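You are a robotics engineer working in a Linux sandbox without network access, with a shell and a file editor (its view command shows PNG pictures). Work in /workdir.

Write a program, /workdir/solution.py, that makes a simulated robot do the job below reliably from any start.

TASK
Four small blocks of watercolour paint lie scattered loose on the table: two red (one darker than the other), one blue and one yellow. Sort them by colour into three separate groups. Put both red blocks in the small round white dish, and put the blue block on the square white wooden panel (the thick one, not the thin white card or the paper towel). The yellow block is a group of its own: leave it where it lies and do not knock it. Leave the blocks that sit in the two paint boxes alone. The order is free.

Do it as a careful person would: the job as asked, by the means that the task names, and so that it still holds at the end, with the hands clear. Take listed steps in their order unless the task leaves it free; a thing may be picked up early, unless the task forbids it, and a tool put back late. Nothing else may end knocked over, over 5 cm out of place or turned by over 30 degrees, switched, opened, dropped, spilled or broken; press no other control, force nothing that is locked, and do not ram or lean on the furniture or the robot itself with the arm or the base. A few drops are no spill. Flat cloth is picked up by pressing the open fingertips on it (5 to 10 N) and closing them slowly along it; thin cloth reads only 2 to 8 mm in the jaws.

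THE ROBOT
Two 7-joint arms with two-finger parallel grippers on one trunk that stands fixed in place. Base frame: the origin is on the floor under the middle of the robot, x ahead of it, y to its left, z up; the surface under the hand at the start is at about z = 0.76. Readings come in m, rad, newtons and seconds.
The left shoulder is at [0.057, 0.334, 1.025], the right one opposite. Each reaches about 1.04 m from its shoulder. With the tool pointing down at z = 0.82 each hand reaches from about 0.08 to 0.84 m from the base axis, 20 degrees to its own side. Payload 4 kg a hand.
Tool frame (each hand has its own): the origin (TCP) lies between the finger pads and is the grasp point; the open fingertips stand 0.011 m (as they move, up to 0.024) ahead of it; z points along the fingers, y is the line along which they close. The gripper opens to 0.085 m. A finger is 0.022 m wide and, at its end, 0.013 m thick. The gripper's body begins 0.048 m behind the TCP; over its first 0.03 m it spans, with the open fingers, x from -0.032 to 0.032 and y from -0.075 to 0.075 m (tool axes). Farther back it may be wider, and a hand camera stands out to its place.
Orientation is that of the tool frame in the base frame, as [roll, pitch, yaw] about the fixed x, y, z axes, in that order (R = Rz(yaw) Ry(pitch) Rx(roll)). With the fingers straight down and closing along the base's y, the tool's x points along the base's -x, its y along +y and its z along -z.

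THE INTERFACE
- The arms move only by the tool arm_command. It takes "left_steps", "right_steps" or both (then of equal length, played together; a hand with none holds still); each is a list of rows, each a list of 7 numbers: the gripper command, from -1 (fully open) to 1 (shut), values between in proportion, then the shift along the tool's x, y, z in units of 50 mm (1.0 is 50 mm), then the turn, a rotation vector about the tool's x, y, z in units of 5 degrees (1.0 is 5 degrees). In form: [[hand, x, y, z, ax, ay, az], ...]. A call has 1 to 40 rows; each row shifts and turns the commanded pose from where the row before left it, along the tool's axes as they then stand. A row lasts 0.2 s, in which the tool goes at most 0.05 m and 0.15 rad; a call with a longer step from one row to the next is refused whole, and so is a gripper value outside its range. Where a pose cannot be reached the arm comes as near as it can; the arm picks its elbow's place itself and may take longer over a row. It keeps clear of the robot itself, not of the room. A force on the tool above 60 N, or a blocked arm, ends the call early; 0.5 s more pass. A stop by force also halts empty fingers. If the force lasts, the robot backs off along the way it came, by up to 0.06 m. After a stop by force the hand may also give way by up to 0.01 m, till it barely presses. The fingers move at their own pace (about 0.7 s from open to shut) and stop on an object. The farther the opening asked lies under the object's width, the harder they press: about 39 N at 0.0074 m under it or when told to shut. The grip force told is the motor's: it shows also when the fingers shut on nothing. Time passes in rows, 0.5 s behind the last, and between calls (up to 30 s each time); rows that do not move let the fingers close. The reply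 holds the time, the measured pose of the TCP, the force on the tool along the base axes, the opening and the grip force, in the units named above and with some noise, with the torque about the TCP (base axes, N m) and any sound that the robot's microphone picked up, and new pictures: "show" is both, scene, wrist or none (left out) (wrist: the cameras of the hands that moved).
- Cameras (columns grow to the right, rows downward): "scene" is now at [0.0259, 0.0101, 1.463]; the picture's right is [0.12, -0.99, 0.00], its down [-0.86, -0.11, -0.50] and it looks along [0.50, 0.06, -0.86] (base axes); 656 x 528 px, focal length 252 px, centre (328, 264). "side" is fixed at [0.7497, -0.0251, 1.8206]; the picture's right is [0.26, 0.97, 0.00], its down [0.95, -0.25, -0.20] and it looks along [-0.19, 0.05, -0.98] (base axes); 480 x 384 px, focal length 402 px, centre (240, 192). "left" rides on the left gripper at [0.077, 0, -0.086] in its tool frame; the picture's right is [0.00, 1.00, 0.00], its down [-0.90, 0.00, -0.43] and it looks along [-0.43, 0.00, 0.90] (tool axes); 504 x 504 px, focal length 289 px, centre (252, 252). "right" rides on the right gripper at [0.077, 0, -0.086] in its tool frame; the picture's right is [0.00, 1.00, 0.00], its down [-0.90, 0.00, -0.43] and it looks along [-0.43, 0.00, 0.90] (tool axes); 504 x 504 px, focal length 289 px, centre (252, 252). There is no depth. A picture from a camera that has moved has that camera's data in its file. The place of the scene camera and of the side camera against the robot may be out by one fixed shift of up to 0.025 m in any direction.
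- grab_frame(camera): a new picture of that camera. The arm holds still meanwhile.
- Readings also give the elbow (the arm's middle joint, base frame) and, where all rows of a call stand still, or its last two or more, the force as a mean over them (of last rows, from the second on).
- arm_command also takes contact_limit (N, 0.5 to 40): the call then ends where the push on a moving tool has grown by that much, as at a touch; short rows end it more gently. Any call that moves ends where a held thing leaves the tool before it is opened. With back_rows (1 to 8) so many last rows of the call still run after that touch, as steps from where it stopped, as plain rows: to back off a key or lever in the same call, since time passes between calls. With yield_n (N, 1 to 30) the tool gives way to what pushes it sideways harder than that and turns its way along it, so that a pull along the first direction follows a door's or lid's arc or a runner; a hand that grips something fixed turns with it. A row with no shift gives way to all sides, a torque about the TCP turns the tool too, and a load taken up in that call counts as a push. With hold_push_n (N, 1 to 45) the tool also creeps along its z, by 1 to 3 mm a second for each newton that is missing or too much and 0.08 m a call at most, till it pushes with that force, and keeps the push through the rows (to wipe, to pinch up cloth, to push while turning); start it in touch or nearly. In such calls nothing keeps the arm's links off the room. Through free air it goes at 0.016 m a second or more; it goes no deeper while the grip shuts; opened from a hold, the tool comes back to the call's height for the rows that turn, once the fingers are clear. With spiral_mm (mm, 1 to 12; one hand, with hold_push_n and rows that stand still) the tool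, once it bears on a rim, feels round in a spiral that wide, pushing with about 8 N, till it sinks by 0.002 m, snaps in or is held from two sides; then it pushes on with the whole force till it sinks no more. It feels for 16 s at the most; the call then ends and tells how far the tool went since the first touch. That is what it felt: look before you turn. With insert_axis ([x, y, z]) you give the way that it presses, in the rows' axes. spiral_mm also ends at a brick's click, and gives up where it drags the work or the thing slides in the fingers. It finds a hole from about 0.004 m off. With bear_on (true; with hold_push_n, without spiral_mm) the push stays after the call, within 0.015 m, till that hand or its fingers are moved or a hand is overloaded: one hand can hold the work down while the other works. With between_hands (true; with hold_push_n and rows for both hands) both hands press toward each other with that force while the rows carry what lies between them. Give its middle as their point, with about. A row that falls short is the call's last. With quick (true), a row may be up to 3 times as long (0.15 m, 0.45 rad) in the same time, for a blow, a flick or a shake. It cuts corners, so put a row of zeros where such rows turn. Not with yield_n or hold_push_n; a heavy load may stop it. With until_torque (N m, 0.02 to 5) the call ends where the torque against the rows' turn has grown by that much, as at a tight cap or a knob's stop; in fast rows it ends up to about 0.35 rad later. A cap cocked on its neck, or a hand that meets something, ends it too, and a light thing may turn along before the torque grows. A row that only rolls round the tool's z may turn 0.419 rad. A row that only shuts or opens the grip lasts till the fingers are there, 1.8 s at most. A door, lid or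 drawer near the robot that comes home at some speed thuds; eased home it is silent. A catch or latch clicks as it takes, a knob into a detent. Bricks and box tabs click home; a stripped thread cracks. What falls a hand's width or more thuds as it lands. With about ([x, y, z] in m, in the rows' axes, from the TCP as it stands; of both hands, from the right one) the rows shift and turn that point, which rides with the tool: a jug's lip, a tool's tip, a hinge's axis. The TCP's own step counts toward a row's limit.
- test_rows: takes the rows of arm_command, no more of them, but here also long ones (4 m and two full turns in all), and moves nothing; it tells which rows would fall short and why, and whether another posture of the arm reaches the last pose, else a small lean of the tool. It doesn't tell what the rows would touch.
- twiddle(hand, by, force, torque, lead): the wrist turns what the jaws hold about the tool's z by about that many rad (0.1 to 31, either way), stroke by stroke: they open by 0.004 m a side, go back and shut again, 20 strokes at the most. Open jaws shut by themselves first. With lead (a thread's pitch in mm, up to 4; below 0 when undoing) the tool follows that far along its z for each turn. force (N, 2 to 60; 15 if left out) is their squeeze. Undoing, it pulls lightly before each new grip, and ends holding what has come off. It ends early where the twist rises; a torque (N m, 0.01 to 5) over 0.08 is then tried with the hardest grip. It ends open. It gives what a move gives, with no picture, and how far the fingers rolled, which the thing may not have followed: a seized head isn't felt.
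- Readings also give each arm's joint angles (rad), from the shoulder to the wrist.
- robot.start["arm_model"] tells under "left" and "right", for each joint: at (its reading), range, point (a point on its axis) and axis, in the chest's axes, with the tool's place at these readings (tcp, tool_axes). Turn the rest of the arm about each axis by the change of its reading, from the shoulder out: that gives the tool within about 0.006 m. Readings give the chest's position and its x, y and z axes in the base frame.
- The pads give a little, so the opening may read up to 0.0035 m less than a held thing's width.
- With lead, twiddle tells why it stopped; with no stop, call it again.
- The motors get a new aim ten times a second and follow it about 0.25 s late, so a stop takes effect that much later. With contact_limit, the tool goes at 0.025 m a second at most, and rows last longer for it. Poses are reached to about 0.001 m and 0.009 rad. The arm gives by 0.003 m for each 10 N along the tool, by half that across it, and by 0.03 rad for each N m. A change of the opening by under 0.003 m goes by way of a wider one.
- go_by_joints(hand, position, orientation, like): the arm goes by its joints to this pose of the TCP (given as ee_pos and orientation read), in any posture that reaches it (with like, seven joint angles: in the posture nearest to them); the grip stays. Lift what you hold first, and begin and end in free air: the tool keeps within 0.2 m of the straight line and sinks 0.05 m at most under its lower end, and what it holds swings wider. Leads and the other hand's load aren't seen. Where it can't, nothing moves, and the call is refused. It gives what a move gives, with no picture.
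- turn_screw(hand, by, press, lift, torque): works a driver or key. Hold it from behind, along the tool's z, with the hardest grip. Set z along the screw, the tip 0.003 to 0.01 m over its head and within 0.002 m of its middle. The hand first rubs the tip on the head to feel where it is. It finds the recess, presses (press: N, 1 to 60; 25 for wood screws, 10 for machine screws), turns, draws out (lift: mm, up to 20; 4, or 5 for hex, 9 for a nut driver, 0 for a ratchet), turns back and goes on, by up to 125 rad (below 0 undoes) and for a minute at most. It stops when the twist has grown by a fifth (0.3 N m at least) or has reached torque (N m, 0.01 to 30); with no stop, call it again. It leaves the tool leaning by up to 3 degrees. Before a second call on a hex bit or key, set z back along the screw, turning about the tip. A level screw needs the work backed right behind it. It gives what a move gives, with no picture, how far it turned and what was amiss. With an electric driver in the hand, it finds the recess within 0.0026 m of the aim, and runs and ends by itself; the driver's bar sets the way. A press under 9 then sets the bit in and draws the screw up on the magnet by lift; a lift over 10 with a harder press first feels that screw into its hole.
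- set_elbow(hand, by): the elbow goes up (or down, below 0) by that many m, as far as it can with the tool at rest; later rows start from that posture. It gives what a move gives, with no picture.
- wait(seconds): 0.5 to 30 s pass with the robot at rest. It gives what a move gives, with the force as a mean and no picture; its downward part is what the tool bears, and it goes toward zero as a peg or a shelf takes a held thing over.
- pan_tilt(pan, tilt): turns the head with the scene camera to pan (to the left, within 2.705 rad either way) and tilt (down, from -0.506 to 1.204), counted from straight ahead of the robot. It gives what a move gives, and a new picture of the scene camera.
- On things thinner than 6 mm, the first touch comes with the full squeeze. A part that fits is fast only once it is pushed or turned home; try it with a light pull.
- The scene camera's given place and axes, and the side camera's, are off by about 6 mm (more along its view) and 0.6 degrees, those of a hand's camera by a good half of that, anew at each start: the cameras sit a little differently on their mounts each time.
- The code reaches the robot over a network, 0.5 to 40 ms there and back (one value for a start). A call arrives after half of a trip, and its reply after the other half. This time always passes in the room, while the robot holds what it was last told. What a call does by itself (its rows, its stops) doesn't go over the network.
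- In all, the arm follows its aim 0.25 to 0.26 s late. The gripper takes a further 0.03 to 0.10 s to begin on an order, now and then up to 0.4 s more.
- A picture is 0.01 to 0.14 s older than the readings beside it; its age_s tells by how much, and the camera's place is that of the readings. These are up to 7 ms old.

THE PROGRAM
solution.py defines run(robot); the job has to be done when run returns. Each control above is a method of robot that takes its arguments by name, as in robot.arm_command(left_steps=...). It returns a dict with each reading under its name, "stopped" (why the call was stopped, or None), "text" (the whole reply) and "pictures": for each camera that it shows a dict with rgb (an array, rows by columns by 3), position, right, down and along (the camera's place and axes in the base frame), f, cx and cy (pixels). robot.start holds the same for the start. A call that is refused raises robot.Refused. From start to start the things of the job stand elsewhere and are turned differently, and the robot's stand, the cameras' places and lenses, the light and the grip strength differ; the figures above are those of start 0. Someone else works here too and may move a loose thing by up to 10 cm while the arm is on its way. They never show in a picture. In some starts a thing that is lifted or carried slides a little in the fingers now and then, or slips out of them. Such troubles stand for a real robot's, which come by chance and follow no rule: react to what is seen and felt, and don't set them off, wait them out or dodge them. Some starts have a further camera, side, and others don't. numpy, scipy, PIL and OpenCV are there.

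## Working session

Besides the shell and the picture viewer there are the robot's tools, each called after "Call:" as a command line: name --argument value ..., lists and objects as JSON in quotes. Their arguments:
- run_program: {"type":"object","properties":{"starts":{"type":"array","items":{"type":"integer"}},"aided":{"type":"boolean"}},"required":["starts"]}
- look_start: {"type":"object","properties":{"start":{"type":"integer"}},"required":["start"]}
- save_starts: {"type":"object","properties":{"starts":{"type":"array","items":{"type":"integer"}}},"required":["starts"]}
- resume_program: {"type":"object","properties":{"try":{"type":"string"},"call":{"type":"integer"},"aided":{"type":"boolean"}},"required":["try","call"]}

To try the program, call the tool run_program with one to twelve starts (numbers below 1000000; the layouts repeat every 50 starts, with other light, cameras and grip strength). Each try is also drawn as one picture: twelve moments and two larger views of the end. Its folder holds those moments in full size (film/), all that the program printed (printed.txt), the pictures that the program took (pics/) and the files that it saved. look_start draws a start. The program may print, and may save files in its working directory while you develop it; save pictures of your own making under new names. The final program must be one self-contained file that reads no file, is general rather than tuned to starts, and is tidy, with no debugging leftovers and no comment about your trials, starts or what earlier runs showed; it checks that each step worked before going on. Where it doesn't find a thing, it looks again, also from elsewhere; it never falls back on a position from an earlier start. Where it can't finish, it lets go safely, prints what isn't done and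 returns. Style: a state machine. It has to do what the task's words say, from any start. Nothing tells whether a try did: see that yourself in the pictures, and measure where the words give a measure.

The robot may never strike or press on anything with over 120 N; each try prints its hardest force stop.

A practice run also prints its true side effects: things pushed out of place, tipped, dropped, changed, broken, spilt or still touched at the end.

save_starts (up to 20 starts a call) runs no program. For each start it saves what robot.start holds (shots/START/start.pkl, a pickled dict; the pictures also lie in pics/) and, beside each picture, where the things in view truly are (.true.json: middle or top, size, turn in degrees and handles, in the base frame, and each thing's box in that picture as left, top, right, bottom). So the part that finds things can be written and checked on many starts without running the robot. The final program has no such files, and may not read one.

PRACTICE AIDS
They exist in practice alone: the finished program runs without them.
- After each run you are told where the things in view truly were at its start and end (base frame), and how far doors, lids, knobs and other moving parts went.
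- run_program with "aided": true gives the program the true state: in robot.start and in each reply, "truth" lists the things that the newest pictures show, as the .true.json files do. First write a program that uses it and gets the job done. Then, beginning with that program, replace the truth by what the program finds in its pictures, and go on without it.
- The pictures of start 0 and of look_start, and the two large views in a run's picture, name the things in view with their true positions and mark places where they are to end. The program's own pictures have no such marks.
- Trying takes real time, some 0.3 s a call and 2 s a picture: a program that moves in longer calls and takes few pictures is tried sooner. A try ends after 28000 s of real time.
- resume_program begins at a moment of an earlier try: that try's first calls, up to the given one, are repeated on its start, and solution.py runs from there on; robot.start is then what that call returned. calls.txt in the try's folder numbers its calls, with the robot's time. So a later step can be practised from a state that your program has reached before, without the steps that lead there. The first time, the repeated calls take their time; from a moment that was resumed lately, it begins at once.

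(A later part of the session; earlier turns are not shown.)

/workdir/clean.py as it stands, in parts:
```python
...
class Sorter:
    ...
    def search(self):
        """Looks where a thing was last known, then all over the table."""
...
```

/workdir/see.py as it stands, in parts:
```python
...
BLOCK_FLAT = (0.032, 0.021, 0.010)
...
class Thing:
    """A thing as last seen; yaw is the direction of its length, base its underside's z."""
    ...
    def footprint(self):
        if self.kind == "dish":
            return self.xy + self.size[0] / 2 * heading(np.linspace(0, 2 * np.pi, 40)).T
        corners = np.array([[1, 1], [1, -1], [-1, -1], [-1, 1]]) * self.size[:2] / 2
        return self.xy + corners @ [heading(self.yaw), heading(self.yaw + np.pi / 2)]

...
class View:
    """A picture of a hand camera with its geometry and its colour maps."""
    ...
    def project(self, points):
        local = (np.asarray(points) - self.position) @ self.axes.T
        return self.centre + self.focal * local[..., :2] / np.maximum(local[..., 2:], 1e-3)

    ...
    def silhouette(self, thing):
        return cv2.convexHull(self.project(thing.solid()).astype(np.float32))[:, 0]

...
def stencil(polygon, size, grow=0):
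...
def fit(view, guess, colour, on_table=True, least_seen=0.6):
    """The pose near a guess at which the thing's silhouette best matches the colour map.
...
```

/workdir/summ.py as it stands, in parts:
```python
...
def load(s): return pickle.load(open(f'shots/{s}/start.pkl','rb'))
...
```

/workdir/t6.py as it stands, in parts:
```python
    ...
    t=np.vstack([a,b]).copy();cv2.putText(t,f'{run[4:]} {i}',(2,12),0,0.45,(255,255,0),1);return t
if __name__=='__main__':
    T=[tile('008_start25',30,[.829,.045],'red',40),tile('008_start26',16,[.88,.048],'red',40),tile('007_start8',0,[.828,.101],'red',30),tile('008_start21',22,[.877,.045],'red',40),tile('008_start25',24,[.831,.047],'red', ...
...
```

```bash
cd /workdir; for s in 113 114 115 118 121 128 120; do echo == $s; grep -v 'force on the tool' runs/012_start$s/log.txt | grep -A22 'INJECT drop' | cut -c1-170; done
```

```text
== 113
[150]    INJECT drop dish [0.79  0.358] 0.039
[151]    FAIL StepFailed('injected drop')
[151] recover 
[152]    shut 0.2 tip 38.2
[155] choose 
[155] search 
[157]    view 16 l dish 0.815 0.390 0 q1.00 | red 0.789 0.323 164 q0.93 | red 0.697 0.193 112 q0.89
[157] choose 
[157] aim 
[163]    view 17 l red 0.698 0.193 112 q0.96
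[166]    view 18 l red 0.697 0.194 112 q0.96
[166] grasp left red xy [0.697 0.194] yaw -68 tilt 0.24 span 0.021 open 0.039 cost 0.37
[175]    feel True tip 0.1 w 38.7 at [0.6965 0.197 ] j [-0.098, 1.037, -0.447, 1.155, 0.222, 0.89, 0.937]
[178]    shut 21.0 tip 1.1
[179] carry 
[179]    INJECT moved dish [-0.055  0.01 ]
[187]    view 20 l dish 0.814 0.390 0 q0.98 | red 0.789 0.323 164 q0.91
[187]    again dish was [0.7595 0.4001] now [0.814 0.39 ] 0.98 true [0.815, 0.39] tip 93
[187] carry 
[190]    again dish was [0.814 0.39 ] now [0.817 0.39 ] 0.84 true [0.815, 0.39] tip 39
[190] set_down xy [0.818 0.378] yaw 4 tilt 0.24
[196]    feel False tip 21.7 w 21.0 at [0.8151 0.3775] j [-0.065, 1.141, -0.007, 0.726, 0.01, 1.035, -0.016]
[200] inspect 
== 114
[121]    INJECT drop dish [0.731 0.249] 0.038
[122]    FAIL StepFailed('injected drop')
[122] recover 
[122]    shut 0.1 tip 38.6
[125] choose 
[125] search 
[128]    view 13 l dish 0.772 0.280 0 q0.99 | red 0.726 0.260 16 q0.74 | yellow 0.625 0.061 52 q0.69
[128] choose 
[128] aim 
[136]    view 14 r red 0.804 -0.082 86 q0.90 | blue 0.832 -0.247 104 q0.97
[140]    view 15 r blue 0.832 -0.247 104 q0.97
[140] grasp right blue xy [ 0.832 -0.247] yaw 14 tilt 0.24 span 0.032 open 0.050 cost 0.51
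[150]    feel True tip 0.1 w 50.2 at [ 0.8305 -0.2467] j [0.131, 1.236, 0.166, 0.593, -0.222, 1.086, 0.234]
[153]    shut 31.4 tip 1.3
[154] carry 
[154]    INJECT moved panel [ 0.016 -0.052]
[161]    view 17 r panel 0.659 -0.158 26 q0.97
[161]    again panel was [ 0.6773 -0.21  ] now [ 0.659 -0.158] 0.97 true [0.66, -0.157] tip 91
[161] carry 
[164]    again panel was [ 0.659 -0.158] now [ 0.661 -0.158] 0.92 true [0.66, -0.157] tip 22
[164] set_down xy [ 0.661 -0.158] yaw 16 tilt 0.24
[170]    feel True tip 11.0 w 31.4 at [ 0.6592 -0.1598] j [0.351, 0.841, 0.134, 1.461, -0.18, 0.606, 0.145]
[174] inspect 
== 115
[84]    INJECT drop panel [ 0.716 -0.142] 0.022
[85]    FAIL StepFailed('injected drop')
[85] recover 
[86]    shut 0.0 tip 22.1
[89] choose 
[89] search 
[91]    view 10 r panel 0.728 -0.197 14 q0.94 | red 0.653 -0.102 86 q0.93 | blue 0.713 -0.141 22 q0.76
[91] choose 
[91] aim 
[100]    view 11 l red 0.654 0.307 162 q0.92 | yellow 0.659 0.220 56 q0.88
[103]    view 12 l red 0.654 0.308 160 q0.91 | yellow 0.660 0.221 56 q0.83
[103] grasp left red xy [0.654 0.308] yaw -20 tilt 0.08 span 0.021 open 0.039 cost 0.17
[113]    feel True tip 0.1 w 39.2 at [0.6531 0.3064] j [0.115, 0.89, 0.164, 1.368, -0.202, 0.826, 0.468]
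[116]    shut 21.1 tip 2.0
[117] carry 
[117]    INJECT moved dish [0.018 0.066]
[124]    view 14 l dish 0.763 0.239 0 q1.00
[124]    again dish was [0.7797 0.3045] now [0.763 0.239] 1.0 true [0.763, 0.239] tip 92
[124] carry 
[127]    again dish was [0.763 0.239] now [0.765 0.239] 0.91 true [0.763, 0.239] tip 39
[127] set_down xy [0.763 0.227] yaw -8 tilt 0.08
[132]    feel False tip 21.2 w 21.1 at [0.7613 0.2274] j [0.215, 1.138, 0.23, 0.724, -0.223, 1.215, 0.082]
[136] inspect 
== 118
[126]    INJECT drop panel [ 0.733 -0.06 ] 0.023
[127]    FAIL StepFailed('injected drop')
[127] recover 
[129]    shut 0.0 tip 22.8
[131] choose 
[131] search 
[134]    view 13 r panel 0.737 -0.118 4 q0.96 | red 0.824 0.019 154 q0.89 | blue 0.725 -0.053 16 q0.87 TIPPED
[134] choose 
[134] aim 
[144]    view 14 l dish 0.712 0.341 0 q0.98 | red 0.830 0.266 72 q0.90 | yellow 0.767 0.262 22 q0.77
[148]    view 15 l red 0.830 0.266 72 q0.91 | yellow 0.767 0.261 22 q0.76
[148] grasp left red xy [0.83  0.266] yaw -18 tilt 0.24 span 0.032 open 0.050 cost 0.51
[158]    feel True tip 0.1 w 50.4 at [0.8266 0.2665] j [0.099, 1.215, 0.162, 0.644, -0.246, 1.059, 0.347]
[161]    shut 31.2 tip 1.4
[162] carry 
[162]    INJECT moved dish [0.012 0.049]
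[171]    view 17 l dish 0.712 0.343 0 q0.99
[171]    again dish was [0.7243 0.3901] now [0.712 0.343] 0.99 true [0.711, 0.343] tip 93
[171] carry 
[174]    again dish was [0.712 0.343] now [0.713 0.343] 0.88 true [0.711, 0.343] tip 40
[174] set_down xy [0.701 0.343] yaw 1 tilt 0.24
[180]    feel False tip 20.2 w 31.2 at [0.6987 0.3409] j [0.087, 0.857, 0.195, 1.393, -0.246, 0.668, 0.19]
[183] inspect 
== 121
[94]    INJECT drop dish [0.664 0.232] 0.037
[95]    FAIL StepFailed('injected drop')
[95] recover 
[96]    shut 0.0 tip 37.4
[99] choose 
[99] search 
[101]    view 10 l dish 0.682 0.276 0 q0.99 | red 0.665 0.185 176 q0.90 | red 0.778 0.361 154 q0.90 | blue 0.703 0.122 158 q0.97 | yellow 0.666 0.036 124 q0.80
[101] choose 
[101] aim 
[106]    view 11 l dish 0.682 0.276 0 q0.99 | red 0.665 0.184 176 q0.87 | blue 0.703 0.122 158 q0.97 | yellow 0.666 0.036 124 q0.81
[110]    view 12 l dish 0.683 0.275 0 q0.99 | red 0.665 0.184 176 q0.86 | blue 0.703 0.122 158 q0.97
[110] grasp left red xy [0.665 0.184] yaw -4 tilt 0.0 span 0.021 open 0.039 cost 0.09
[121]    feel True tip 0.1 w 38.5 at [0.6659 0.1835] j [0.311, 0.998, 0.166, 1.114, -0.161, 1.042, -0.068]
[123]    shut 21.3 tip 1.5
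[124] carry 
[124]    INJECT moved dish [ 0.027 -0.086]
[131]    view 14 l dish 0.683 0.276 0 q0.99 | blue 0.703 0.122 158 q0.97
[131]    again dish was [0.7102 0.1889] now [0.683 0.276] 0.99 true [0.682, 0.277] tip 91
[131] carry 
[135]    again dish was [0.683 0.276] now [0.684 0.276] 0.91 true [0.682, 0.277] tip 38
[135] set_down xy [0.683 0.264] yaw -5 tilt 0.0
[140]    feel False tip 21.0 w 21.3 at [0.6821 0.2645] j [0.166, 0.972, 0.145, 1.093, -0.138, 1.086, 0.079]
[144] inspect 
== 128
[238]    INJECT drop dish [0.667 0.122] 0.039
[239]    FAIL StepFailed('injected drop')
[239] recover 
[240]    shut 0.1 tip 38.2
[243] choose 
[243] search 
[245]    view 28 l dish 0.618 0.103 0 q0.96 | red 0.611 0.110 44 q0.96 | red 0.699 0.146 80 q0.94
[245] choose 
[245] aim 
[251]    view 29 l dish 0.618 0.103 0 q0.94 | red 0.611 0.110 44 q0.96 | red 0.699 0.146 82 q0.91
[254]    view 30 l dish 0.619 0.103 0 q0.93 | red 0.611 0.111 44 q0.96 | red 0.700 0.145 80 q0.90
[254] grasp left red xy [0.7   0.145] yaw -100 tilt 0.0 span 0.021 open 0.039 cost 0.16
[264]    feel True tip 0.4 w 39.7 at [0.7005 0.1445] j [0.241, 1.117, -0.115, 0.843, 0.113, 1.189, 1.407]
[266]    shut 21.3 tip 0.5
[267] carry 
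[272]    again dish was [0.619 0.103] now [0.619 0.102] 0.83 true [0.617, 0.103] tip 36
[272] set_down xy [0.629 0.092] yaw 42 tilt 0.0
[280]    feel False tip 23.1 w 21.3 at [0.6283 0.0924] j [0.6, 0.969, 0.443, 1.155, -0.407, 1.096, -0.88]
[283] inspect 
[286]    view 32 l dish 0.620 0.101 0 q0.93 | red 0.623 0.089 38 q0.93 | red 0.612 0.109 44 q0.85
[286] choose 
[286] aim 
[295]    view 33 r blue 0.778 -0.169 112 q0.92 | yellow 0.759 -0.020 166 q0.74
== 120
[135]    INJECT drop dish [0.689 0.186] 0.037
[136]    FAIL StepFailed('injected drop')
[136] recover 
[137]    shut 0.3 tip 36.5
[140] choose 
[140] search 
[142]    view 13 l dish 0.687 0.234 0 q0.99 | red 0.656 0.181 162 q0.87 TIPPED | blue 0.741 0.142 46 q0.95
[142] choose 
[142] aim 
[148]    view 14 l dish 0.686 0.234 0 q0.99 | red 0.658 0.185 68 q0.72 | blue 0.740 0.142 46 q0.94
[153]    view 15 l dish 0.686 0.234 0 q0.99 | red 0.656 0.181 68 q0.80 | blue 0.740 0.142 44 q0.94
[157]    view 16 l dish 0.686 0.234 0 q0.98 | red 0.656 0.182 66 q0.79 | blue 0.740 0.142 44 q0.94
[157] grasp left red xy [0.654 0.178] yaw 66 tilt 0.0 span 0.021 open 0.039 cost 0.27
[171]    feel True tip 0.4 w 39.7 at [0.6543 0.1753] j [0.401, 0.988, 0.316, 1.164, -0.305, 1.037, -1.21]
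[173]    shut 22.0 tip 0.9
[174] carry 
[174]    INJECT moved dish [0.083 0.   ]
[181]    view 18 l blue 0.740 0.142 46 q0.94
[185]    view 19 l blue 0.740 0.142 44 q0.93
[190]    view 20 l dish 0.687 0.234 0 q1.00 | blue 0.740 0.143 46 q0.94
[190]    again dish was [0.7685 0.2342] now [0.687 0.234] 1.0 true [0.686, 0.235] tip 252
[190] carry 
[198]    again dish was [0.687 0.234] now [0.689 0.234] 0.88 true [0.686, 0.235] tip 38
```

```bash
cd /workdir; cat > t11.py <<'E'
import pickle,sys,numpy as np,cv2
from see import *
items=[(121,12,(0.665,0.184)),(121,11,(0.665,0.184)),(121,10,(0.778,0.361)),(128,30,(0.700,0.145)),(128,30,(0.611,0.111)),(113,16,(0.789,0.323)),(113,18,(0.697,0.194)),(115,10,(0.713,-0.141)),(118,13,(0.725,-0.053)),(114,13,(0.726,0.260)),(120,16,(0.656,0.182)),(121,12,(0.703,0.122))]
tiles=[]
for s,i,xy in items:
    sh=pickle.load(open(f'runs/012_start{s}/shots.pkl','rb'))[i]
    v=View(sh['pic'],sh['hand'],sh['width'])
    c=v.project(np.r_[xy,0.768]); d=np.linalg.norm(v.position-np.r_[xy,0.768]); r=int(0.032*v.focal/d)
    im=cv2.getRectSubPix(sh['pic']['rgb'],(2*r,2*r),tuple(map(float,c)))
    im=cv2.resize(im,(320,320),interpolation=cv2.INTER_CUBIC)
    im=np.clip(im*1.5,0,255).astype(np.uint8)
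    cv2.putText(im,f'{s}/{i}',(4,16),0,0.6,(255,255,255),1)
    tiles.append(im)
M=np.vstack([np.hstack(tiles[k:k+4]) for k in range(0,12,4)])
cv2.imwrite('pics/flip.png',M[...,::-1])
E
python3 t11.py; python3 - <<'E'
import pickle
sh=pickle.load(open('/workdir/runs/012_start121/shots.pkl','rb'))
print(sh[9]['truth']); print(); print(sh[12]['truth'])
E
```

```text
{'crimson': {'name': 'crimson paint pan', 'centre': [0.778, 0.362, 0.765], 'size': [0.021, 0.032, 0.01], 'yaw': -116.0, 'tilt': 0, 'foot_top_z': [0.76, 0.77]}, 'mixing': {'name': 'mixing dish', 'centre': [0.682, 0.277, 0.775], 'size': [0.09, 0.088, 0.029], 'yaw': 86.0, 'tilt': 0, 'foot_top_z': [0.76, 0.789]}, 'scarlet': {'name': 'scarlet paint pan', 'centre': [0.574, 0.006, 0.765], 'size': [0.021, 0.032, 0.01], 'yaw': -154.0, 'tilt': 0, 'foot_top_z': [0.76, 0.77]}, 'cobalt': {'name': 'cobalt blue paint pan', 'centre': [0.703, 0.123, 0.765], 'size': [0.021, 0.032, 0.01], 'yaw': 69.0, 'tilt': 0, 'foot_top_z': [0.76, 0.77]}, 'white': {'name': 'white painting panel', 'centre': [0.76, 0.031, 0.765], 'size': [0.102, 0.102, 0.01], 'yaw': 77.0, 'tilt': 0, 'foot_top_z': [0.76, 0.769]}, 'lemon': {'name': 'lemon yellow paint pan', 'centre': [0.667, 0.037, 0.765], 'size': [0.021, 0.032, 0.01], 'yaw': -142.0, 'tilt': 0, 'foot_top_z': [0.76, 0.77]}, 'pencil': {'name': 'pencil', 'centre': [0.9, 0.33, 0.764], 'size': [0.172, 0.008, 0.008], 'yaw': -78.0, 'tilt': 0, 'foot_top_z': [0.76, 0.768]}, 'wide': {'name': 'wide wash brush', 'centre': [0.9, 0.13, 0.765], 'size': [0.2, 0.012, 0.011], 'yaw': 78.0, 'tilt': 0, 'foot_top_z': [0.76, 0.771]}, 'pen': {'name': 'pen', 'centre': [0.95, 0.32, 0.765], 'size': [0.142, 0.012, 0.01], 'yaw': -85.0, 'tilt': 0, 'foot_top_z': [0.76, 0.77]}, 'eraser': {'name': 'eraser', 'centre': [0.9, 0.5, 0.766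], 'size': [0.062, 0.022, 0.012], 'yaw': -60.0, 'tilt': 0, 'foot_top_z': [0.76, 0.772]}, 'marker': {'name': 'marker pen', 'centre': [1.015, 0.32, 0.769], 'size': [0.135, 0.02, 0.018], 'yaw': -98.0, 'tilt': 0, 'foot_top_z': [0.76, 0.778]}}

{'crimson': {'name': 'crimson paint pan', 'centre': [0.778, 0.362, 0.765], 'size': [0.021, 0.032, 0.01], 'yaw': -116.0, 'tilt': 0, 'foot_top_z': [0.76, 0.77]}, 'mixing': {'name': 'mixing dish', 'centre': [0.682, 0.277, 0.775], 'size': [0.09, 0.088, 0.029], 'yaw': 86.0, 'tilt': 0, 'foot_top_z': [0.76, 0.789]}, 'scarlet': {'name': 'scarlet paint pan', 'centre': [0.664, 0.185, 0.765], 'size': [0.021, 0.032, 0.01], 'yaw': 86.0, 'tilt': 180, 'foot_top_z': [0.76, 0.77]}, 'cobalt': {'name': 'cobalt blue paint pan', 'centre': [0.703, 0.123, 0.765], 'size': [0.021, 0.032, 0.01], 'yaw': 69.0, 'tilt': 0, 'foot_top_z': [0.76, 0.77]}, 'white': {'name': 'white painting panel', 'centre': [0.76, 0.031, 0.765], 'size': [0.102, 0.102, 0.01], 'yaw': 77.0, 'tilt': 0, 'foot_top_z': [0.76, 0.769]}, 'lemon': {'name': 'lemon yellow paint pan', 'centre': [0.667, 0.037, 0.765], 'size': [0.021, 0.032, 0.01], 'yaw': -142.0, 'tilt': 0, 'foot_top_z': [0.76, 0.77]}, 'pencil': {'name': 'pencil', 'centre': [0.9, 0.33, 0.764], 'size': [0.172, 0.008, 0.008], 'yaw': -78.0, 'tilt': 0, 'foot_top_z': [0.76, 0.768]}, 'wide': {'name': 'wide wash brush', 'centre': [0.9, 0.13, 0.765], 'size': [0.2, 0.012, 0.011], 'yaw': 78.0, 'tilt': 0, 'foot_top_z': [0.76, 0.771]}, 'pen': {'name': 'pen', 'centre': [0.95, 0.32, 0.765], 'size': [0.142, 0.012, 0.01], 'yaw': -85.0, 'tilt': 0, 'foot_top_z': [0.76, 0.77]}, 'eraser': {'name': 'eraser', 'centre': [0.9, 0.5, 0.766], 'size': [0.062, 0.022, 0.012], 'yaw': -60.0, 'tilt': 0, 'foot_top_z': [0.76, 0.772]}, 'marker': {'name': 'marker pen', 'centre':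 [1.015, 0.32, 0.769], 'size': [0.135, 0.02, 0.018], 'yaw': -98.0, 'tilt': 0, 'foot_top_z': [0.76, 0.778]}}
```

View /workdir/pics/flip.png

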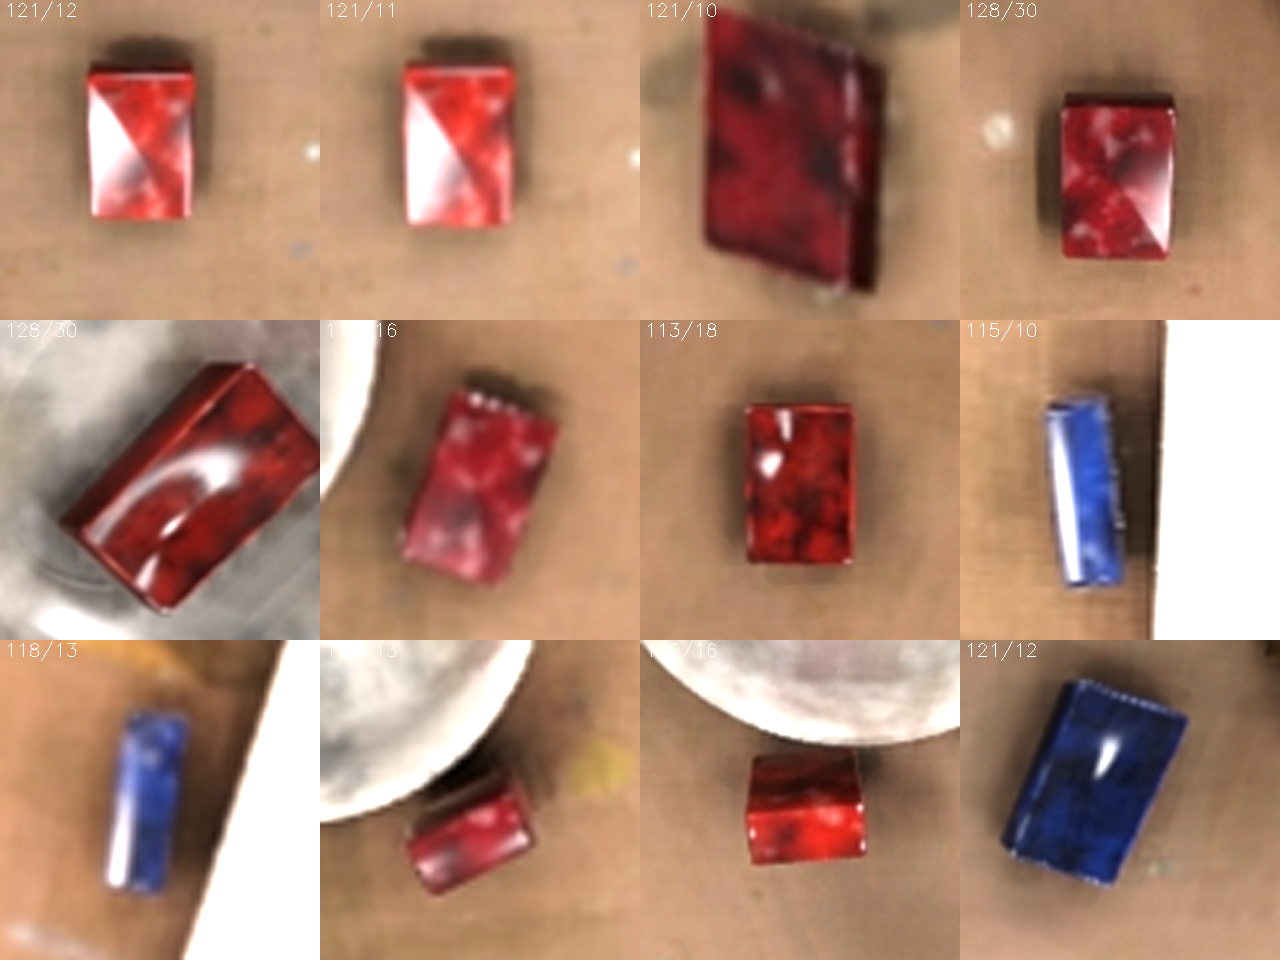

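```bash
cd /workdir; grep -v 'force on the tool' runs/012_start114/log.txt | cut -c1-170 | sed -n '48,140p'
```

```text
[154]    INJECT moved panel [ 0.016 -0.052]
[161]    view 17 r panel 0.659 -0.158 26 q0.97
[161]    again panel was [ 0.6773 -0.21  ] now [ 0.659 -0.158] 0.97 true [0.66, -0.157] tip 91
[161] carry 
[164]    again panel was [ 0.659 -0.158] now [ 0.661 -0.158] 0.92 true [0.66, -0.157] tip 22
[164] set_down xy [ 0.661 -0.158] yaw 16 tilt 0.24
[170]    feel True tip 11.0 w 31.4 at [ 0.6592 -0.1598] j [0.351, 0.841, 0.134, 1.461, -0.18, 0.606, 0.145]
[174] inspect 
[176]    view 19 r panel 0.659 -0.158 26 q0.95 | blue 0.661 -0.160 104 q0.96
[176] choose 
[176] aim 
[184]    view 20 l dish 0.771 0.281 0 q0.98 | red 0.724 0.258 16 q0.78
[187]    view 21 l dish 0.772 0.281 0 q0.98 | red 0.721 0.257 16 q0.79
[187] grasp left red xy [0.711 0.255] yaw 16 tilt 0.08 span 0.021 open 0.039 cost 0.43
[199]    feel True tip 0.3 w 39.1 at [0.7099 0.2552] j [0.215, 1.018, 0.197, 1.073, -0.161, 0.99, -0.311]
[202]    shut 21.7 tip 0.5
[203] carry 
[205]    again dish was [0.772 0.281] now [0.774 0.281] 0.88 true [0.771, 0.281] tip 38
[205] set_down xy [0.764 0.293] yaw 1 tilt 0.08
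[210]    feel False tip 26.8 w 20.9 at [0.7629 0.2913] j [0.093, 1.117, 0.122, 0.742, -0.117, 1.211, -0.016]
[214] inspect 
[216]    view 23 l dish 0.772 0.279 0 q0.92 | red 0.768 0.292 104 q0.92
[216] choose 
[216] aim 
[220]    view 24 l red 0.805 -0.082 84 q0.93
[225]    view 25 l red 0.804 -0.082 84 q0.95
[225] grasp left red xy [ 0.804 -0.082] yaw -17 tilt 0.48 span 0.032 open 0.054 cost 1.07
[235]    feel True tip 0.2 w 54.3 at [ 0.8003 -0.0816] j [0.578, 1.29, 0.133, 0.552, -0.005, 0.838, -0.271]
[238]    shut 31.5 tip 1.2
[239] carry 
[244]    STOP stopped in row 16 (left hand): the held thing left the tool; the commanded pose is now the measured one
[244]    FAIL StepFailed('the left arm was stopped: stopped in row 16 (left hand): the held thing left the tool; the commanded pose is now the measured one')
[244] recover 
[244]    shut 0.0 tip 38.8
[247] choose 
[247] search 
[251]    view 26 l dish 0.772 0.278 0 q0.92 | red 0.769 0.115 104 q0.93 | red 0.775 0.296 92 q0.92 TIPPED | yellow 0.626 0.062 46 q0.61
[251] choose 
[251] aim 
[256]    view 27 l red 0.769 0.115 104 q0.96 | yellow 0.627 0.061 46 q0.56
[262]    view 28 l red 0.769 0.115 104 q0.96
[262] grasp left red xy [0.769 0.115] yaw -76 tilt 0.24 span 0.021 open 0.039 cost 0.40
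[270]    feel True tip 0.0 w 39.0 at [0.7673 0.1182] j [0.14, 1.258, -0.257, 0.56, 0.03, 1.227, 1.11]
[273]    shut 21.3 tip 0.3
[274] carry 
[279]    again dish was [0.772 0.278] now [0.774 0.279] 0.82 true [0.772, 0.279] tip 39
[279] set_down xy [0.771 0.266] yaw -14 tilt 0.24
[284]    feel False tip 21.8 w 21.3 at [0.7679 0.2676] j [0.079, 1.011, 0.024, 1.023, -0.082, 0.873, 0.229]
[288] inspect 
[290]    view 30 l dish 0.772 0.279 0 q0.89 | red 0.780 0.281 164 q0.95 | red 0.766 0.264 174 q0.87
[290] choose 
[290] verify 
[292]    view 31 l dish 0.772 0.279 0 q0.88 | red 0.780 0.281 166 q0.95 | red 0.766 0.264 174 q0.87
[301]    view 32 r panel 0.659 -0.158 26 q0.95 | blue 0.660 -0.160 106 q0.96
[301] choose 
[301] finish table 0.7603 mounts [[5.9, -0.9, 1.3, 10.2, 1.8, -7.8], [-3.6, -2.6, 2.4, 4.0, -4.7, -3.6]]
```

```bash
cd /workdir; python3 - <<'E'
import glob,re
for d in sorted(glob.glob('runs/01[012]_*')):
    L=[l.rstrip() for l in open(d+'/log.txt') if 'force on the tool changed' not in l]
    for i,l in enumerate(L):
        if 'FAIL' in l and ('left the tool' in l or 'gone from' in l):
            st=[x for x in L[:i] if re.search(r'\] (grasp|carry|set_down|relay|put_back)',x)]
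            g=[x for x in st if 'grasp' in x][-1]
            sh=[x for x in L[i:] if 'shut' in x][0]
            v=[x for x in L[i:] if ' view ' in x][0]
            print(d[5:],l[:5],g[:52],'|',st[-1][:16],sh[-18:],'\n      ',v[:170])
E
```

```text
010_start50 [126] [110] grasp left red xy [0.561 0.034] yaw -56 tilt 0 | [123] carry  shut 0.0 tip 23.3 
       [131]    view 14 l dish 0.670 0.382 0 q0.98 | red 0.579 0.121 140 q0.93 | red 0.662 0.285 122 q0.88
010_start57 [128] [112] grasp left red xy [0.758 0.112] yaw -8 tilt 0. | [125] carry  shut 0.1 tip 37.6 
       [134]    view 14 l dish 0.728 0.455 0 q0.99 | red 0.748 0.152 170 q0.89
010_start68 [86]  [70] grasp right blue xy [0.638 0.1  ] yaw 108 tilt  | [83] carry  shut 0.0 tip 20.4 
       [92]    view 10 r panel 0.735 -0.119 4 q0.93 | blue 0.664 0.026 78 q0.94
010_start68 [111] [99] grasp right blue xy [0.665 0.026] yaw 76 tilt 0 | [99] grasp right  shut 0.0 tip 21.6 
       [118]    view 13 r panel 0.735 -0.120 4 q0.90 | blue 0.666 0.025 84 q0.96
010_start79 [133] [116] grasp left red xy [0.642 0.27 ] yaw -16 tilt 0 | [129] carry  shut 0.0 tip 38.2 
       [139]    view 14 l dish 0.843 0.146 0 q0.93 | red 0.629 0.212 90 q0.88 | red 0.687 0.246 174 q0.87
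011_start111 [132] [117] grasp right blue xy [ 0.731 -0.201] yaw 68 til | [130] carry  shut 0.1 tip 23.3 
       [140]    view 13 r panel 0.607 -0.581 28 q0.87 | red 0.629 -0.176 152 q0.89 | blue 0.690 -0.310 42 q0.95 | yellow 0.566 -0.354 148 q0.65
012_start114 [244] [225] grasp left red xy [ 0.804 -0.082] yaw -17 tilt | [239] carry  shut 0.0 tip 38.8 
       [251]    view 26 l dish 0.772 0.278 0 q0.92 | red 0.769 0.115 104 q0.93 | red 0.775 0.296 92 q0.92 TIPPED | yellow 0.626 0.062 46 q0.61
012_start116 [255] [238] grasp right red xy [ 0.751 -0.435] yaw -20 til | [252] relay  shut 0.0 tip 20.6 
       [262]    view 29 r red 0.738 -0.256 166 q0.93 | yellow 0.832 -0.298 4 q0.81
012_start117 [136] [121] grasp left red xy [0.745 0.171] yaw -96 tilt 0 | [134] carry  shut 0.0 tip 36.3 
       [144]    view 16 l panel 0.788 -0.036 18 q0.93 | dish 0.697 0.357 0 q0.88 | red 0.746 0.171 174 q0.96 | red 0.686 0.361 100 q0.92 | blue 0.755 0.117 146 q0.97 | yellow 0.
012_start117 [174] [156] grasp left red xy [0.746 0.171] yaw -96 tilt 0 | [170] carry  shut 0.3 tip 36.9 
       [180]    view 19 l dish 0.696 0.358 0 q0.90 | red 0.686 0.360 96 q0.93 | red 0.726 0.225 26 q0.92 | blue 0.755 0.117 146 q0.96 | yellow 0.663 0.134 170 q0.74
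```

```bash
cd /workdir; python3 - <<'E'
import pickle,glob
for d in sorted(glob.glob('runs/012_*')):
    S=pickle.load(open(d+'/shots.pkl','rb'))
    last={}
    out=[]
    for i,s in enumerate(S):
        for k in ('crimson','scarlet','cobalt'):
            t=s['truth'].get(k)
            if t and abs(t['tilt']-last.get(k,0))>8:
                out.append(f"{i}:{s['tag']}:{k}:{t['tilt']}@{t['centre']}"); last[k]=t['tilt']
    print(d[5:],out)
E
```

```text
012_start112 []
012_start113 ['16:search:crimson:180@[0.789, 0.323, 0.765]', '20:carry:scarlet:14@[0.718, 0.394, 0.854]', '21:carry:scarlet:1@[0.797, 0.389, 0.803]']
012_start114 ['13:search:crimson:90@[0.719, 0.256, 0.776]', '17:carry:cobalt:14@[0.635, -0.22, 0.853]', '18:carry:cobalt:0@[0.639, -0.162, 0.786]', '30:inspect:crimson:0@[0.779, 0.28, 0.772]', '30:inspect:scarlet:38@[0.767, 0.264, 0.777]']
012_start115 ['10:search:cobalt:90@[0.711, -0.135, 0.771]']
012_start116 ['20:carry:crimson:14@[0.722, 0.073, 0.85]', '21:carry:crimson:1@[0.808, 0.127, 0.803]']
012_start117 []
012_start118 ['13:search:cobalt:90@[0.725, -0.052, 0.771]', '17:carry:crimson:14@[0.683, 0.387, 0.855]', '18:carry:crimson:1@[0.694, 0.343, 0.803]']
012_start119 []
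012_start120 ['13:search:scarlet:90@[0.655, 0.182, 0.776]', '26:inspect:crimson:30@[0.701, 0.247, 0.78]', '26:inspect:scarlet:0@[0.691, 0.233, 0.772]']
012_start121 ['10:search:scarlet:180@[0.664, 0.185, 0.765]']
012_start128 ['28:search:crimson:180@[0.699, 0.146, 0.765]']
012_start129 ['20:carry:crimson:18@[0.734, 0.162, 0.849]', '21:carry:crimson:0@[0.824, 0.149, 0.802]']
```

```bash
cd /workdir; python3 - <<'E'
import pickle,glob,numpy as np,re
for d in sorted(glob.glob('runs/00[78]_*')+glob.glob('runs/01[012]_*')):
    S=pickle.load(open(d+'/shots.pkl','rb'))
    T=S[-1]['truth']; c=np.array(T['mixing']['centre'][:2])
    L=open(d+'/log.txt').read()
    tips=re.findall(r'set_down.*\n(?:.*STOP.*\n)?.*feel (\w+) tip ([\d.]+)',L)
    print(d[5:].ljust(14),[(T[k]['tilt'],round(1000*np.linalg.norm(T[k]['centre'][:2]-c))) for k in ('crimson','scarlet')],T['cobalt']['tilt'],[a[0]+b for a,b in tips])
E
```

```text
007_start1     [(0, 8), (6, 14)] 0 ['T10.2', 'T11.0', 'T20.7']
007_start10    [(0, 14), (0, 8)] 0 ['T12.1', 'T10.8', 'T19.7']
007_start11    [(0, 13), (0, 8)] 0 ['T9.5', 'T18.7', 'T10.5']
007_start12    [(0, 14), (0, 8)] 0 ['T10.6', 'T11.1', 'T18.5']
007_start2     [(0, 9), (0, 14)] 0 ['T11.2', 'T18.7', 'T10.9']
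007_start3     [(0, 11), (0, 11)] 0 ['T9.9', 'T11.4', 'T18.1']
007_start4     [(0, 11), (0, 10)] 0 ['T12.9', 'T10.8', 'T11.4']
007_start5     [(0, 12), (0, 10)] 0 ['T11.3', 'T17.3', 'T10.1']
007_start6     [(0, 8), (21, 16)] 0 ['T11.2', 'T10.7', 'T18.6']
007_start7     [(0, 9), (0, 12)] 0 ['T11.2', 'T17.2']
007_start8     [(0, 7), (29, 14)] 0 ['T11.0', 'T10.8', 'T17.9']
007_start9     [(0, 11), (0, 12)] 0 ['T11.0', 'T29.4', 'T29.5', 'T29.7', 'T9.9']
008_start13    [(0, 11), (0, 11)] 0 ['F16.3', 'F23.1', 'T11.4']
008_start15    [(0, 10), (0, 12)] 0 ['T11.4', 'F18.4', 'F22.0']
008_start17    [(0, 13), (0, 11)] 0 ['F20.8', 'F17.5', 'T10.0']
008_start18    [(0, 12), (0, 10)] 0 ['T13.4', 'F18.2', 'F19.2']
008_start19    [(0, 11), (0, 10)] 0 ['F19.6', 'F18.0', 'T1.0', 'T10.0']
008_start20    [(0, 12), (0, 10)] 0 ['F19.5', 'F22.3', 'T12.7']
008_start21    [(0, 9), (0, 13)] 0 ['F19.9', 'F19.6', 'T10.8']
008_start22    [(0, 10), (0, 12)] 0 ['F20.2', 'T11.1', 'T1.0', 'F23.7']
008_start24    [(0, 11), (0, 11)] 0 ['T11.2', 'F19.2', 'F19.1']
008_start25    [(0, 12), (0, 11)] 0 ['F20.9', 'F22.0', 'T10.4']
008_start26    [(0, 14), (0, 9)] 0 ['F18.6', 'F25.5', 'T2.4', 'T10.3']
008_start27    [(0, 9), (30, 12)] 0 ['F19.7', 'F25.0', 'T10.3']
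010_start50    [(0, 12), (0, 12)] 0 ['T11.6', 'F21.1', 'F26.2']
010_start53    [(0, 13), (0, 11)] 0 ['T10.3', 'F20.6', 'F22.4']
010_start56    [(0, 11), (0, 14)] 0 ['F21.9', 'T13.2', 'F29.2']
010_start57    [(0, 12), (0, 13)] 0 ['T11.3', 'F20.5', 'F20.8']
010_start62    [(0, 11), (0, 12)] 0 ['T10.7', 'F20.9', 'F20.2']
010_start64    [(0, 13), (0, 12)] 0 ['F21.0', 'T11.6', 'F24.5']
010_start66    [(0, 10), (0, 13)] 0 ['T10.6', 'F20.6', 'T0.8', 'F24.4']
010_start68    [(0, 11), (0, 11)] 0 ['T10.8', 'F18.7', 'F19.2']
010_start69    [(0, 12), (0, 12)] 0 ['F21.4', 'F22.4', 'T1.4', 'T11.2']
010_start73    [(0, 10), (0, 13)] 0 ['T10.7', 'F20.3', 'T2.3', 'F23.8']
010_start75    [(0, 11), (0, 11)] 0 ['F20.0', 'F22.3', 'T10.8']
010_start79    [(0, 12), (0, 12)] 0 ['T11.8', 'F19.0', 'F21.7']
011_start100   [(0, 12), (0, 12)] 0 ['T14.5', 'F21.6', 'F20.8']
011_start101   [(0, 15), (0, 8)] 0 ['F19.3', 'T11.4', 'F30.0']
011_start102   [(0, 11), (0, 12)] 0 ['F20.3', 'F19.4', 'T10.3']
011_start103   [(0, 12), (0, 13)] 0 ['T11.2', 'F20.7', 'F18.6']
011_start104   [(0, 12), (0, 13)] 0 ['T10.9', 'F19.8', 'F19.2']
011_start105   [(0, 11), (0, 13)] 0 ['F20.6', 'F24.0', 'T10.1']
011_start106   [(0, 12), (0, 13)] 0 ['F19.2', 'T10.4', 'F24.4']
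011_start107   [(0, 12), (0, 12)] 0 ['T10.7', 'F19.8', 'F24.6']
011_start108   [(0, 11), (0, 13)] 0 ['T11.4', 'F20.2', 'F20.4']
011_start109   [(0, 13), (0, 12)] 0 ['F20.3', 'F32.4', 'T11.1']
011_start110   [(0, 10), (0, 12)] 0 ['T10.6', 'F19.5', 'F22.2']
011_start111   [(0, 11), (0, 11)] 0 ['T10.7', 'F20.4', 'F24.4']
012_start112   [(0, 13), (0, 10)] 0 ['T10.3', 'F20.9', 'F29.1']
012_start113   [(180, 12), (0, 14)] 0 ['F21.7', 'T11.0', 'F30.5']
012_start114   [(0, 7), (38, 16)] 0 ['T11.0', 'F26.8', 'F21.8']
012_start115   [(0, 12), (0, 12)] 90 ['F21.2', 'F21.0', 'T11.4']
012_start116   [(0, 10), (0, 12)] 0 ['F19.8', 'T10.2', 'T0.9', 'F21.2']
012_start117   [(0, 11), (0, 15)] 0 ['F20.7', 'F24.0', 'T10.7']
012_start118   [(0, 10), (0, 13)] 90 ['F20.2', 'F23.0', 'T10.7']
012_start119   [(0, 14), (0, 11)] 0 ['F19.8', 'F24.7', 'T1.4', 'T10.8']
012_start120   [(30, 19), (0, 5)] 0 ['F23.3', 'F28.6', 'T10.5']
012_start121   [(0, 10), (180, 13)] 0 ['F21.0', 'F30.5', 'T10.5']
012_start128   [(180, 13), (0, 10)] 0 ['F20.7', 'F23.1', 'T10.0']
012_start129   [(0, 11), (0, 11)] 0 ['F20.3', 'F25.8']
```

```bash
cd /workdir; cat > t12.py <<'E'
import pickle,glob,sys,numpy as np,cv2
from multiprocessing import Pool
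from see import *
def one(d):
    try: S=pickle.load(open(d+'/shots.pkl','rb'))
    except Exception: return []
    out=[]
    for i,s in enumerate(S):
        if s['width']<0.08 or s['tag']!='aim': continue
        v=None
        for k,kind in (('crimson','red'),('scarlet','red'),('cobalt','blue')):
            t=s['truth'].get(k)
            if not t or t['centre'][2]>0.767 or not (t['tilt']<3 or t['tilt']>177): continue
            c=np.array(t['centre']); dist=np.linalg.norm(s['pic']['position']-c)
            if np.linalg.norm(s['pose'][0][:2]+ (s['pose'][0][2]-0.76)*s['pose'][1][:2,2]/-s['pose'][1][2,2]-c[:2])>0.025: continue
            v=v or View(s['pic'],s['hand'],s['width'])
            b=fit(v,Thing(kind,c[:2],0.,BLOCK_FLAT,0.76),v.colour[kind])
            if b.quality<0.6: continue
            inner=replace(b,size=(0.027,0.016,0.010))
            m=stencil(v.project(np.c_[inner.footprint(),np.full(4,b.top)]),v.clear.shape)>0
            big=stencil(v.silhouette(replace(b,size=(0.08,0.07,0.001))),v.clear.shape)-stencil(v.silhouette(replace(b,size=(0.06,0.05,0.001))),v.clear.shape)
            rgb=s['pic']['rgb'].astype(float)
            px=rgb[v.clear>0][::7]; br=px[(px[:,0]>1.35*px[:,2])&(px[:,0]>50)]; tab=np.median(br,0)
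            loc=np.median(rgb[(big>0)&(v.clear>0)],0)
            p=rgb[m]; ch=0 if kind=='red' else 2
            main=p[:,ch]; sat=p[:,ch]-p[:,1]
            out.append((d[5:],i,k,t['tilt'],s['hand'][0],round(dist,2),np.percentile(main,20)/tab[0],np.percentile(main,20)/loc[0],np.percentile(p[:,1],20)/tab[0]))
    return out
if __name__=='__main__':
    R=sum(Pool().map(one,sorted(glob.glob('runs/00[6-9]_*')+glob.glob('runs/01*'))),[])
    pickle.dump(R,open('t12.pkl','wb'))
    for k in ('crimson','scarlet','cobalt'):
        up=np.array([r[6:] for r in R if r[2]==k and r[3]<90]); print(k,len(up)); print(np.percentile(up,[0,1,10,50,90,99,100],axis=0).round(2).T)
        for r in R:
            if r[2]==k and r[3]>90:
                ref=[round(x[6],2) for x in R if x[0]==r[0] and x[2]==k and x[3]<90]
                print('   DOWN',r[0],r[1],r[4],r[5],np.round(r[6:],2),ref)
E
nproc; time python3 t12.py
```

```text
2
crimson 186
[[0.27 0.28 0.32 0.36 0.4  0.46 0.47]
 [0.28 0.29 0.32 0.35 0.4  0.43 0.44]
 [0.07 0.07 0.09 0.11 0.13 0.15 0.16]]
   DOWN 009_start51 12 l 0.24 [0.75 0.71 0.24] [np.float64(0.38), np.float64(0.36)]
   DOWN 009_start51 13 l 0.18 [0.79 0.75 0.29] [np.float64(0.38), np.float64(0.36)]
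   DOWN 009_start51 16 l 0.24 [0.68 0.68 0.18] [np.float64(0.38), np.float64(0.36)]
   DOWN 009_start51 17 l 0.18 [0.71 0.69 0.18] [np.float64(0.38), np.float64(0.36)]
   DOWN 009_start52 16 l 0.24 [0.73 0.73 0.24] [np.float64(0.34), np.float64(0.32), np.float64(0.33), np.float64(0.37)]
   DOWN 009_start52 17 l 0.18 [0.8  0.77 0.34] [np.float64(0.34), np.float64(0.32), np.float64(0.33), np.float64(0.37)]
   DOWN 009_start57 22 l 0.24 [0.67 0.65 0.15] [np.float64(0.36), np.float64(0.36), np.float64(0.38), np.float64(0.38)]
   DOWN 009_start57 23 l 0.18 [0.68 0.66 0.16] [np.float64(0.36), np.float64(0.36), np.float64(0.38), np.float64(0.38)]
   DOWN 009_start58 23 l 0.24 [0.71 0.68 0.19] [np.float64(0.34), np.float64(0.35)]
   DOWN 009_start58 24 l 0.18 [0.73 0.7  0.21] [np.float64(0.34), np.float64(0.35)]
   DOWN 009_start79 39 l 0.24 [0.64 0.65 0.15] [np.float64(0.34), np.float64(0.31)]
   DOWN 009_start79 40 l 0.18 [0.53 0.55 0.14] [np.float64(0.34), np.float64(0.31)]
   DOWN 012_start113 27 l 0.24 [0.62 0.67 0.17] [np.float64(0.38), np.float64(0.29), np.float64(0.37), np.float64(0.3)]
   DOWN 012_start113 28 l 0.18 [0.65 0.63 0.16] [np.float64(0.38), np.float64(0.29), np.float64(0.37), np.float64(0.3)]
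   DOWN 012_start128 29 l 0.24 [0.65 0.63 0.17] [np.float64(0.38), np.float64(0.42)]
   DOWN 012_start128 30 l 0.18 [0.65 0.62 0.16] [np.float64(0.38), np.float64(0.42)]
scarlet 229
[[0.38 0.38 0.48 0.55 0.6  0.67 0.68]
 [0.38 0.4  0.48 0.54 0.58 0.63 0.65]
 [0.08 0.1  0.11 0.13 0.15 0.2  0.22]]
   DOWN 009_start55 12 l 0.24 [1.07 1.02 0.37] [np.float64(0.57), np.float64(0.59)]
   DOWN 009_start55 13 l 0.18 [1.1  1.05 0.5 ] [np.float64(0.57), np.float64(0.59)]
   DOWN 009_start55 15 l 0.24 [1.14 1.05 0.4 ] [np.float64(0.57), np.float64(0.59)]
   DOWN 009_start55 16 l 0.18 [1.19 1.09 0.54] [np.float64(0.57), np.float64(0.59)]
   DOWN 009_start55 19 l 0.24 [1.03 1.03 0.3 ] [np.float64(0.57), np.float64(0.59)]
   DOWN 009_start55 20 l 0.18 [1.13 1.08 0.4 ] [np.float64(0.57), np.float64(0.59)]
   DOWN 009_start59 15 l 0.24 [0.96 0.86 0.21] [np.float64(0.58), np.float64(0.55), np.float64(0.56), np.float64(0.52)]
   DOWN 009_start59 16 l 0.18 [0.97 0.88 0.2 ] [np.float64(0.58), np.float64(0.55), np.float64(0.56), np.float64(0.52)]
   DOWN 009_start59 19 l 0.24 [1.06 1.03 0.28] [np.float64(0.58), np.float64(0.55), np.float64(0.56), np.float64(0.52)]
   DOWN 009_start59 20 l 0.18 [1.12 1.08 0.29] [np.float64(0.58), np.float64(0.55), np.float64(0.56), np.float64(0.52)]
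   DOWN 012_start121 11 l 0.24 [0.99 0.97 0.29] [np.float64(0.62), np.float64(0.65)]
   DOWN 012_start121 12 l 0.18 [1.03 1.   0.33] [np.float64(0.62), np.float64(0.65)]
cobalt 203
[[0.21 0.24 0.27 0.3  0.34 0.39 0.41]
 [0.23 0.24 0.27 0.31 0.34 0.38 0.4 ]
 [0.11 0.12 0.14 0.15 0.17 0.2  0.22]]
   DOWN 009_start50 15 r 0.24 [0.56 0.56 0.25] [np.float64(0.3), np.float64(0.27), np.float64(0.3), np.float64(0.27)]
   DOWN 009_start50 17 r 0.24 [0.51 0.53 0.22] [np.float64(0.3), np.float64(0.27), np.float64(0.3), np.float64(0.27)]
   DOWN 009_start50 18 r 0.18 [0.48 0.51 0.2 ] [np.float64(0.3), np.float64(0.27), np.float64(0.3), np.float64(0.27)]
   DOWN 009_start54 12 r 0.24 [0.64 0.64 0.32] [np.float64(0.3), np.float64(0.29)]
   DOWN 009_start54 13 r 0.18 [0.67 0.67 0.36] [np.float64(0.3), np.float64(0.29)]
   DOWN 009_start54 15 r 0.24 [0.63 0.61 0.28] [np.float64(0.3), np.float64(0.29)]
   DOWN 009_start54 16 r 0.18 [0.63 0.61 0.28] [np.float64(0.3), np.float64(0.29)]
   DOWN 009_start58 15 r 0.24 [0.66 0.62 0.3 ] [np.float64(0.31), np.float64(0.28), np.float64(0.28), np.float64(0.29)]
   DOWN 009_start58 16 r 0.18 [0.67 0.64 0.3 ] [np.float64(0.31), np.float64(0.28), np.float64(0.28), np.float64(0.29)]
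   DOWN 009_start79 20 r 0.24 [0.58 0.56 0.26] [np.float64(0.3), np.float64(0.28)]
   DOWN 009_start79 21 r 0.18 [0.56 0.52 0.25] [np.float64(0.3), np.float64(0.28)]
   DOWN 009_start79 23 r 0.24 [0.55 0.56 0.23] [np.float64(0.3), np.float64(0.28)]
   DOWN 009_start79 24 r 0.18 [0.49 0.49 0.22] [np.float64(0.3), np.float64(0.28)]
real	1m12.853s
user	2m11.581s
sys	0m3.197s
```

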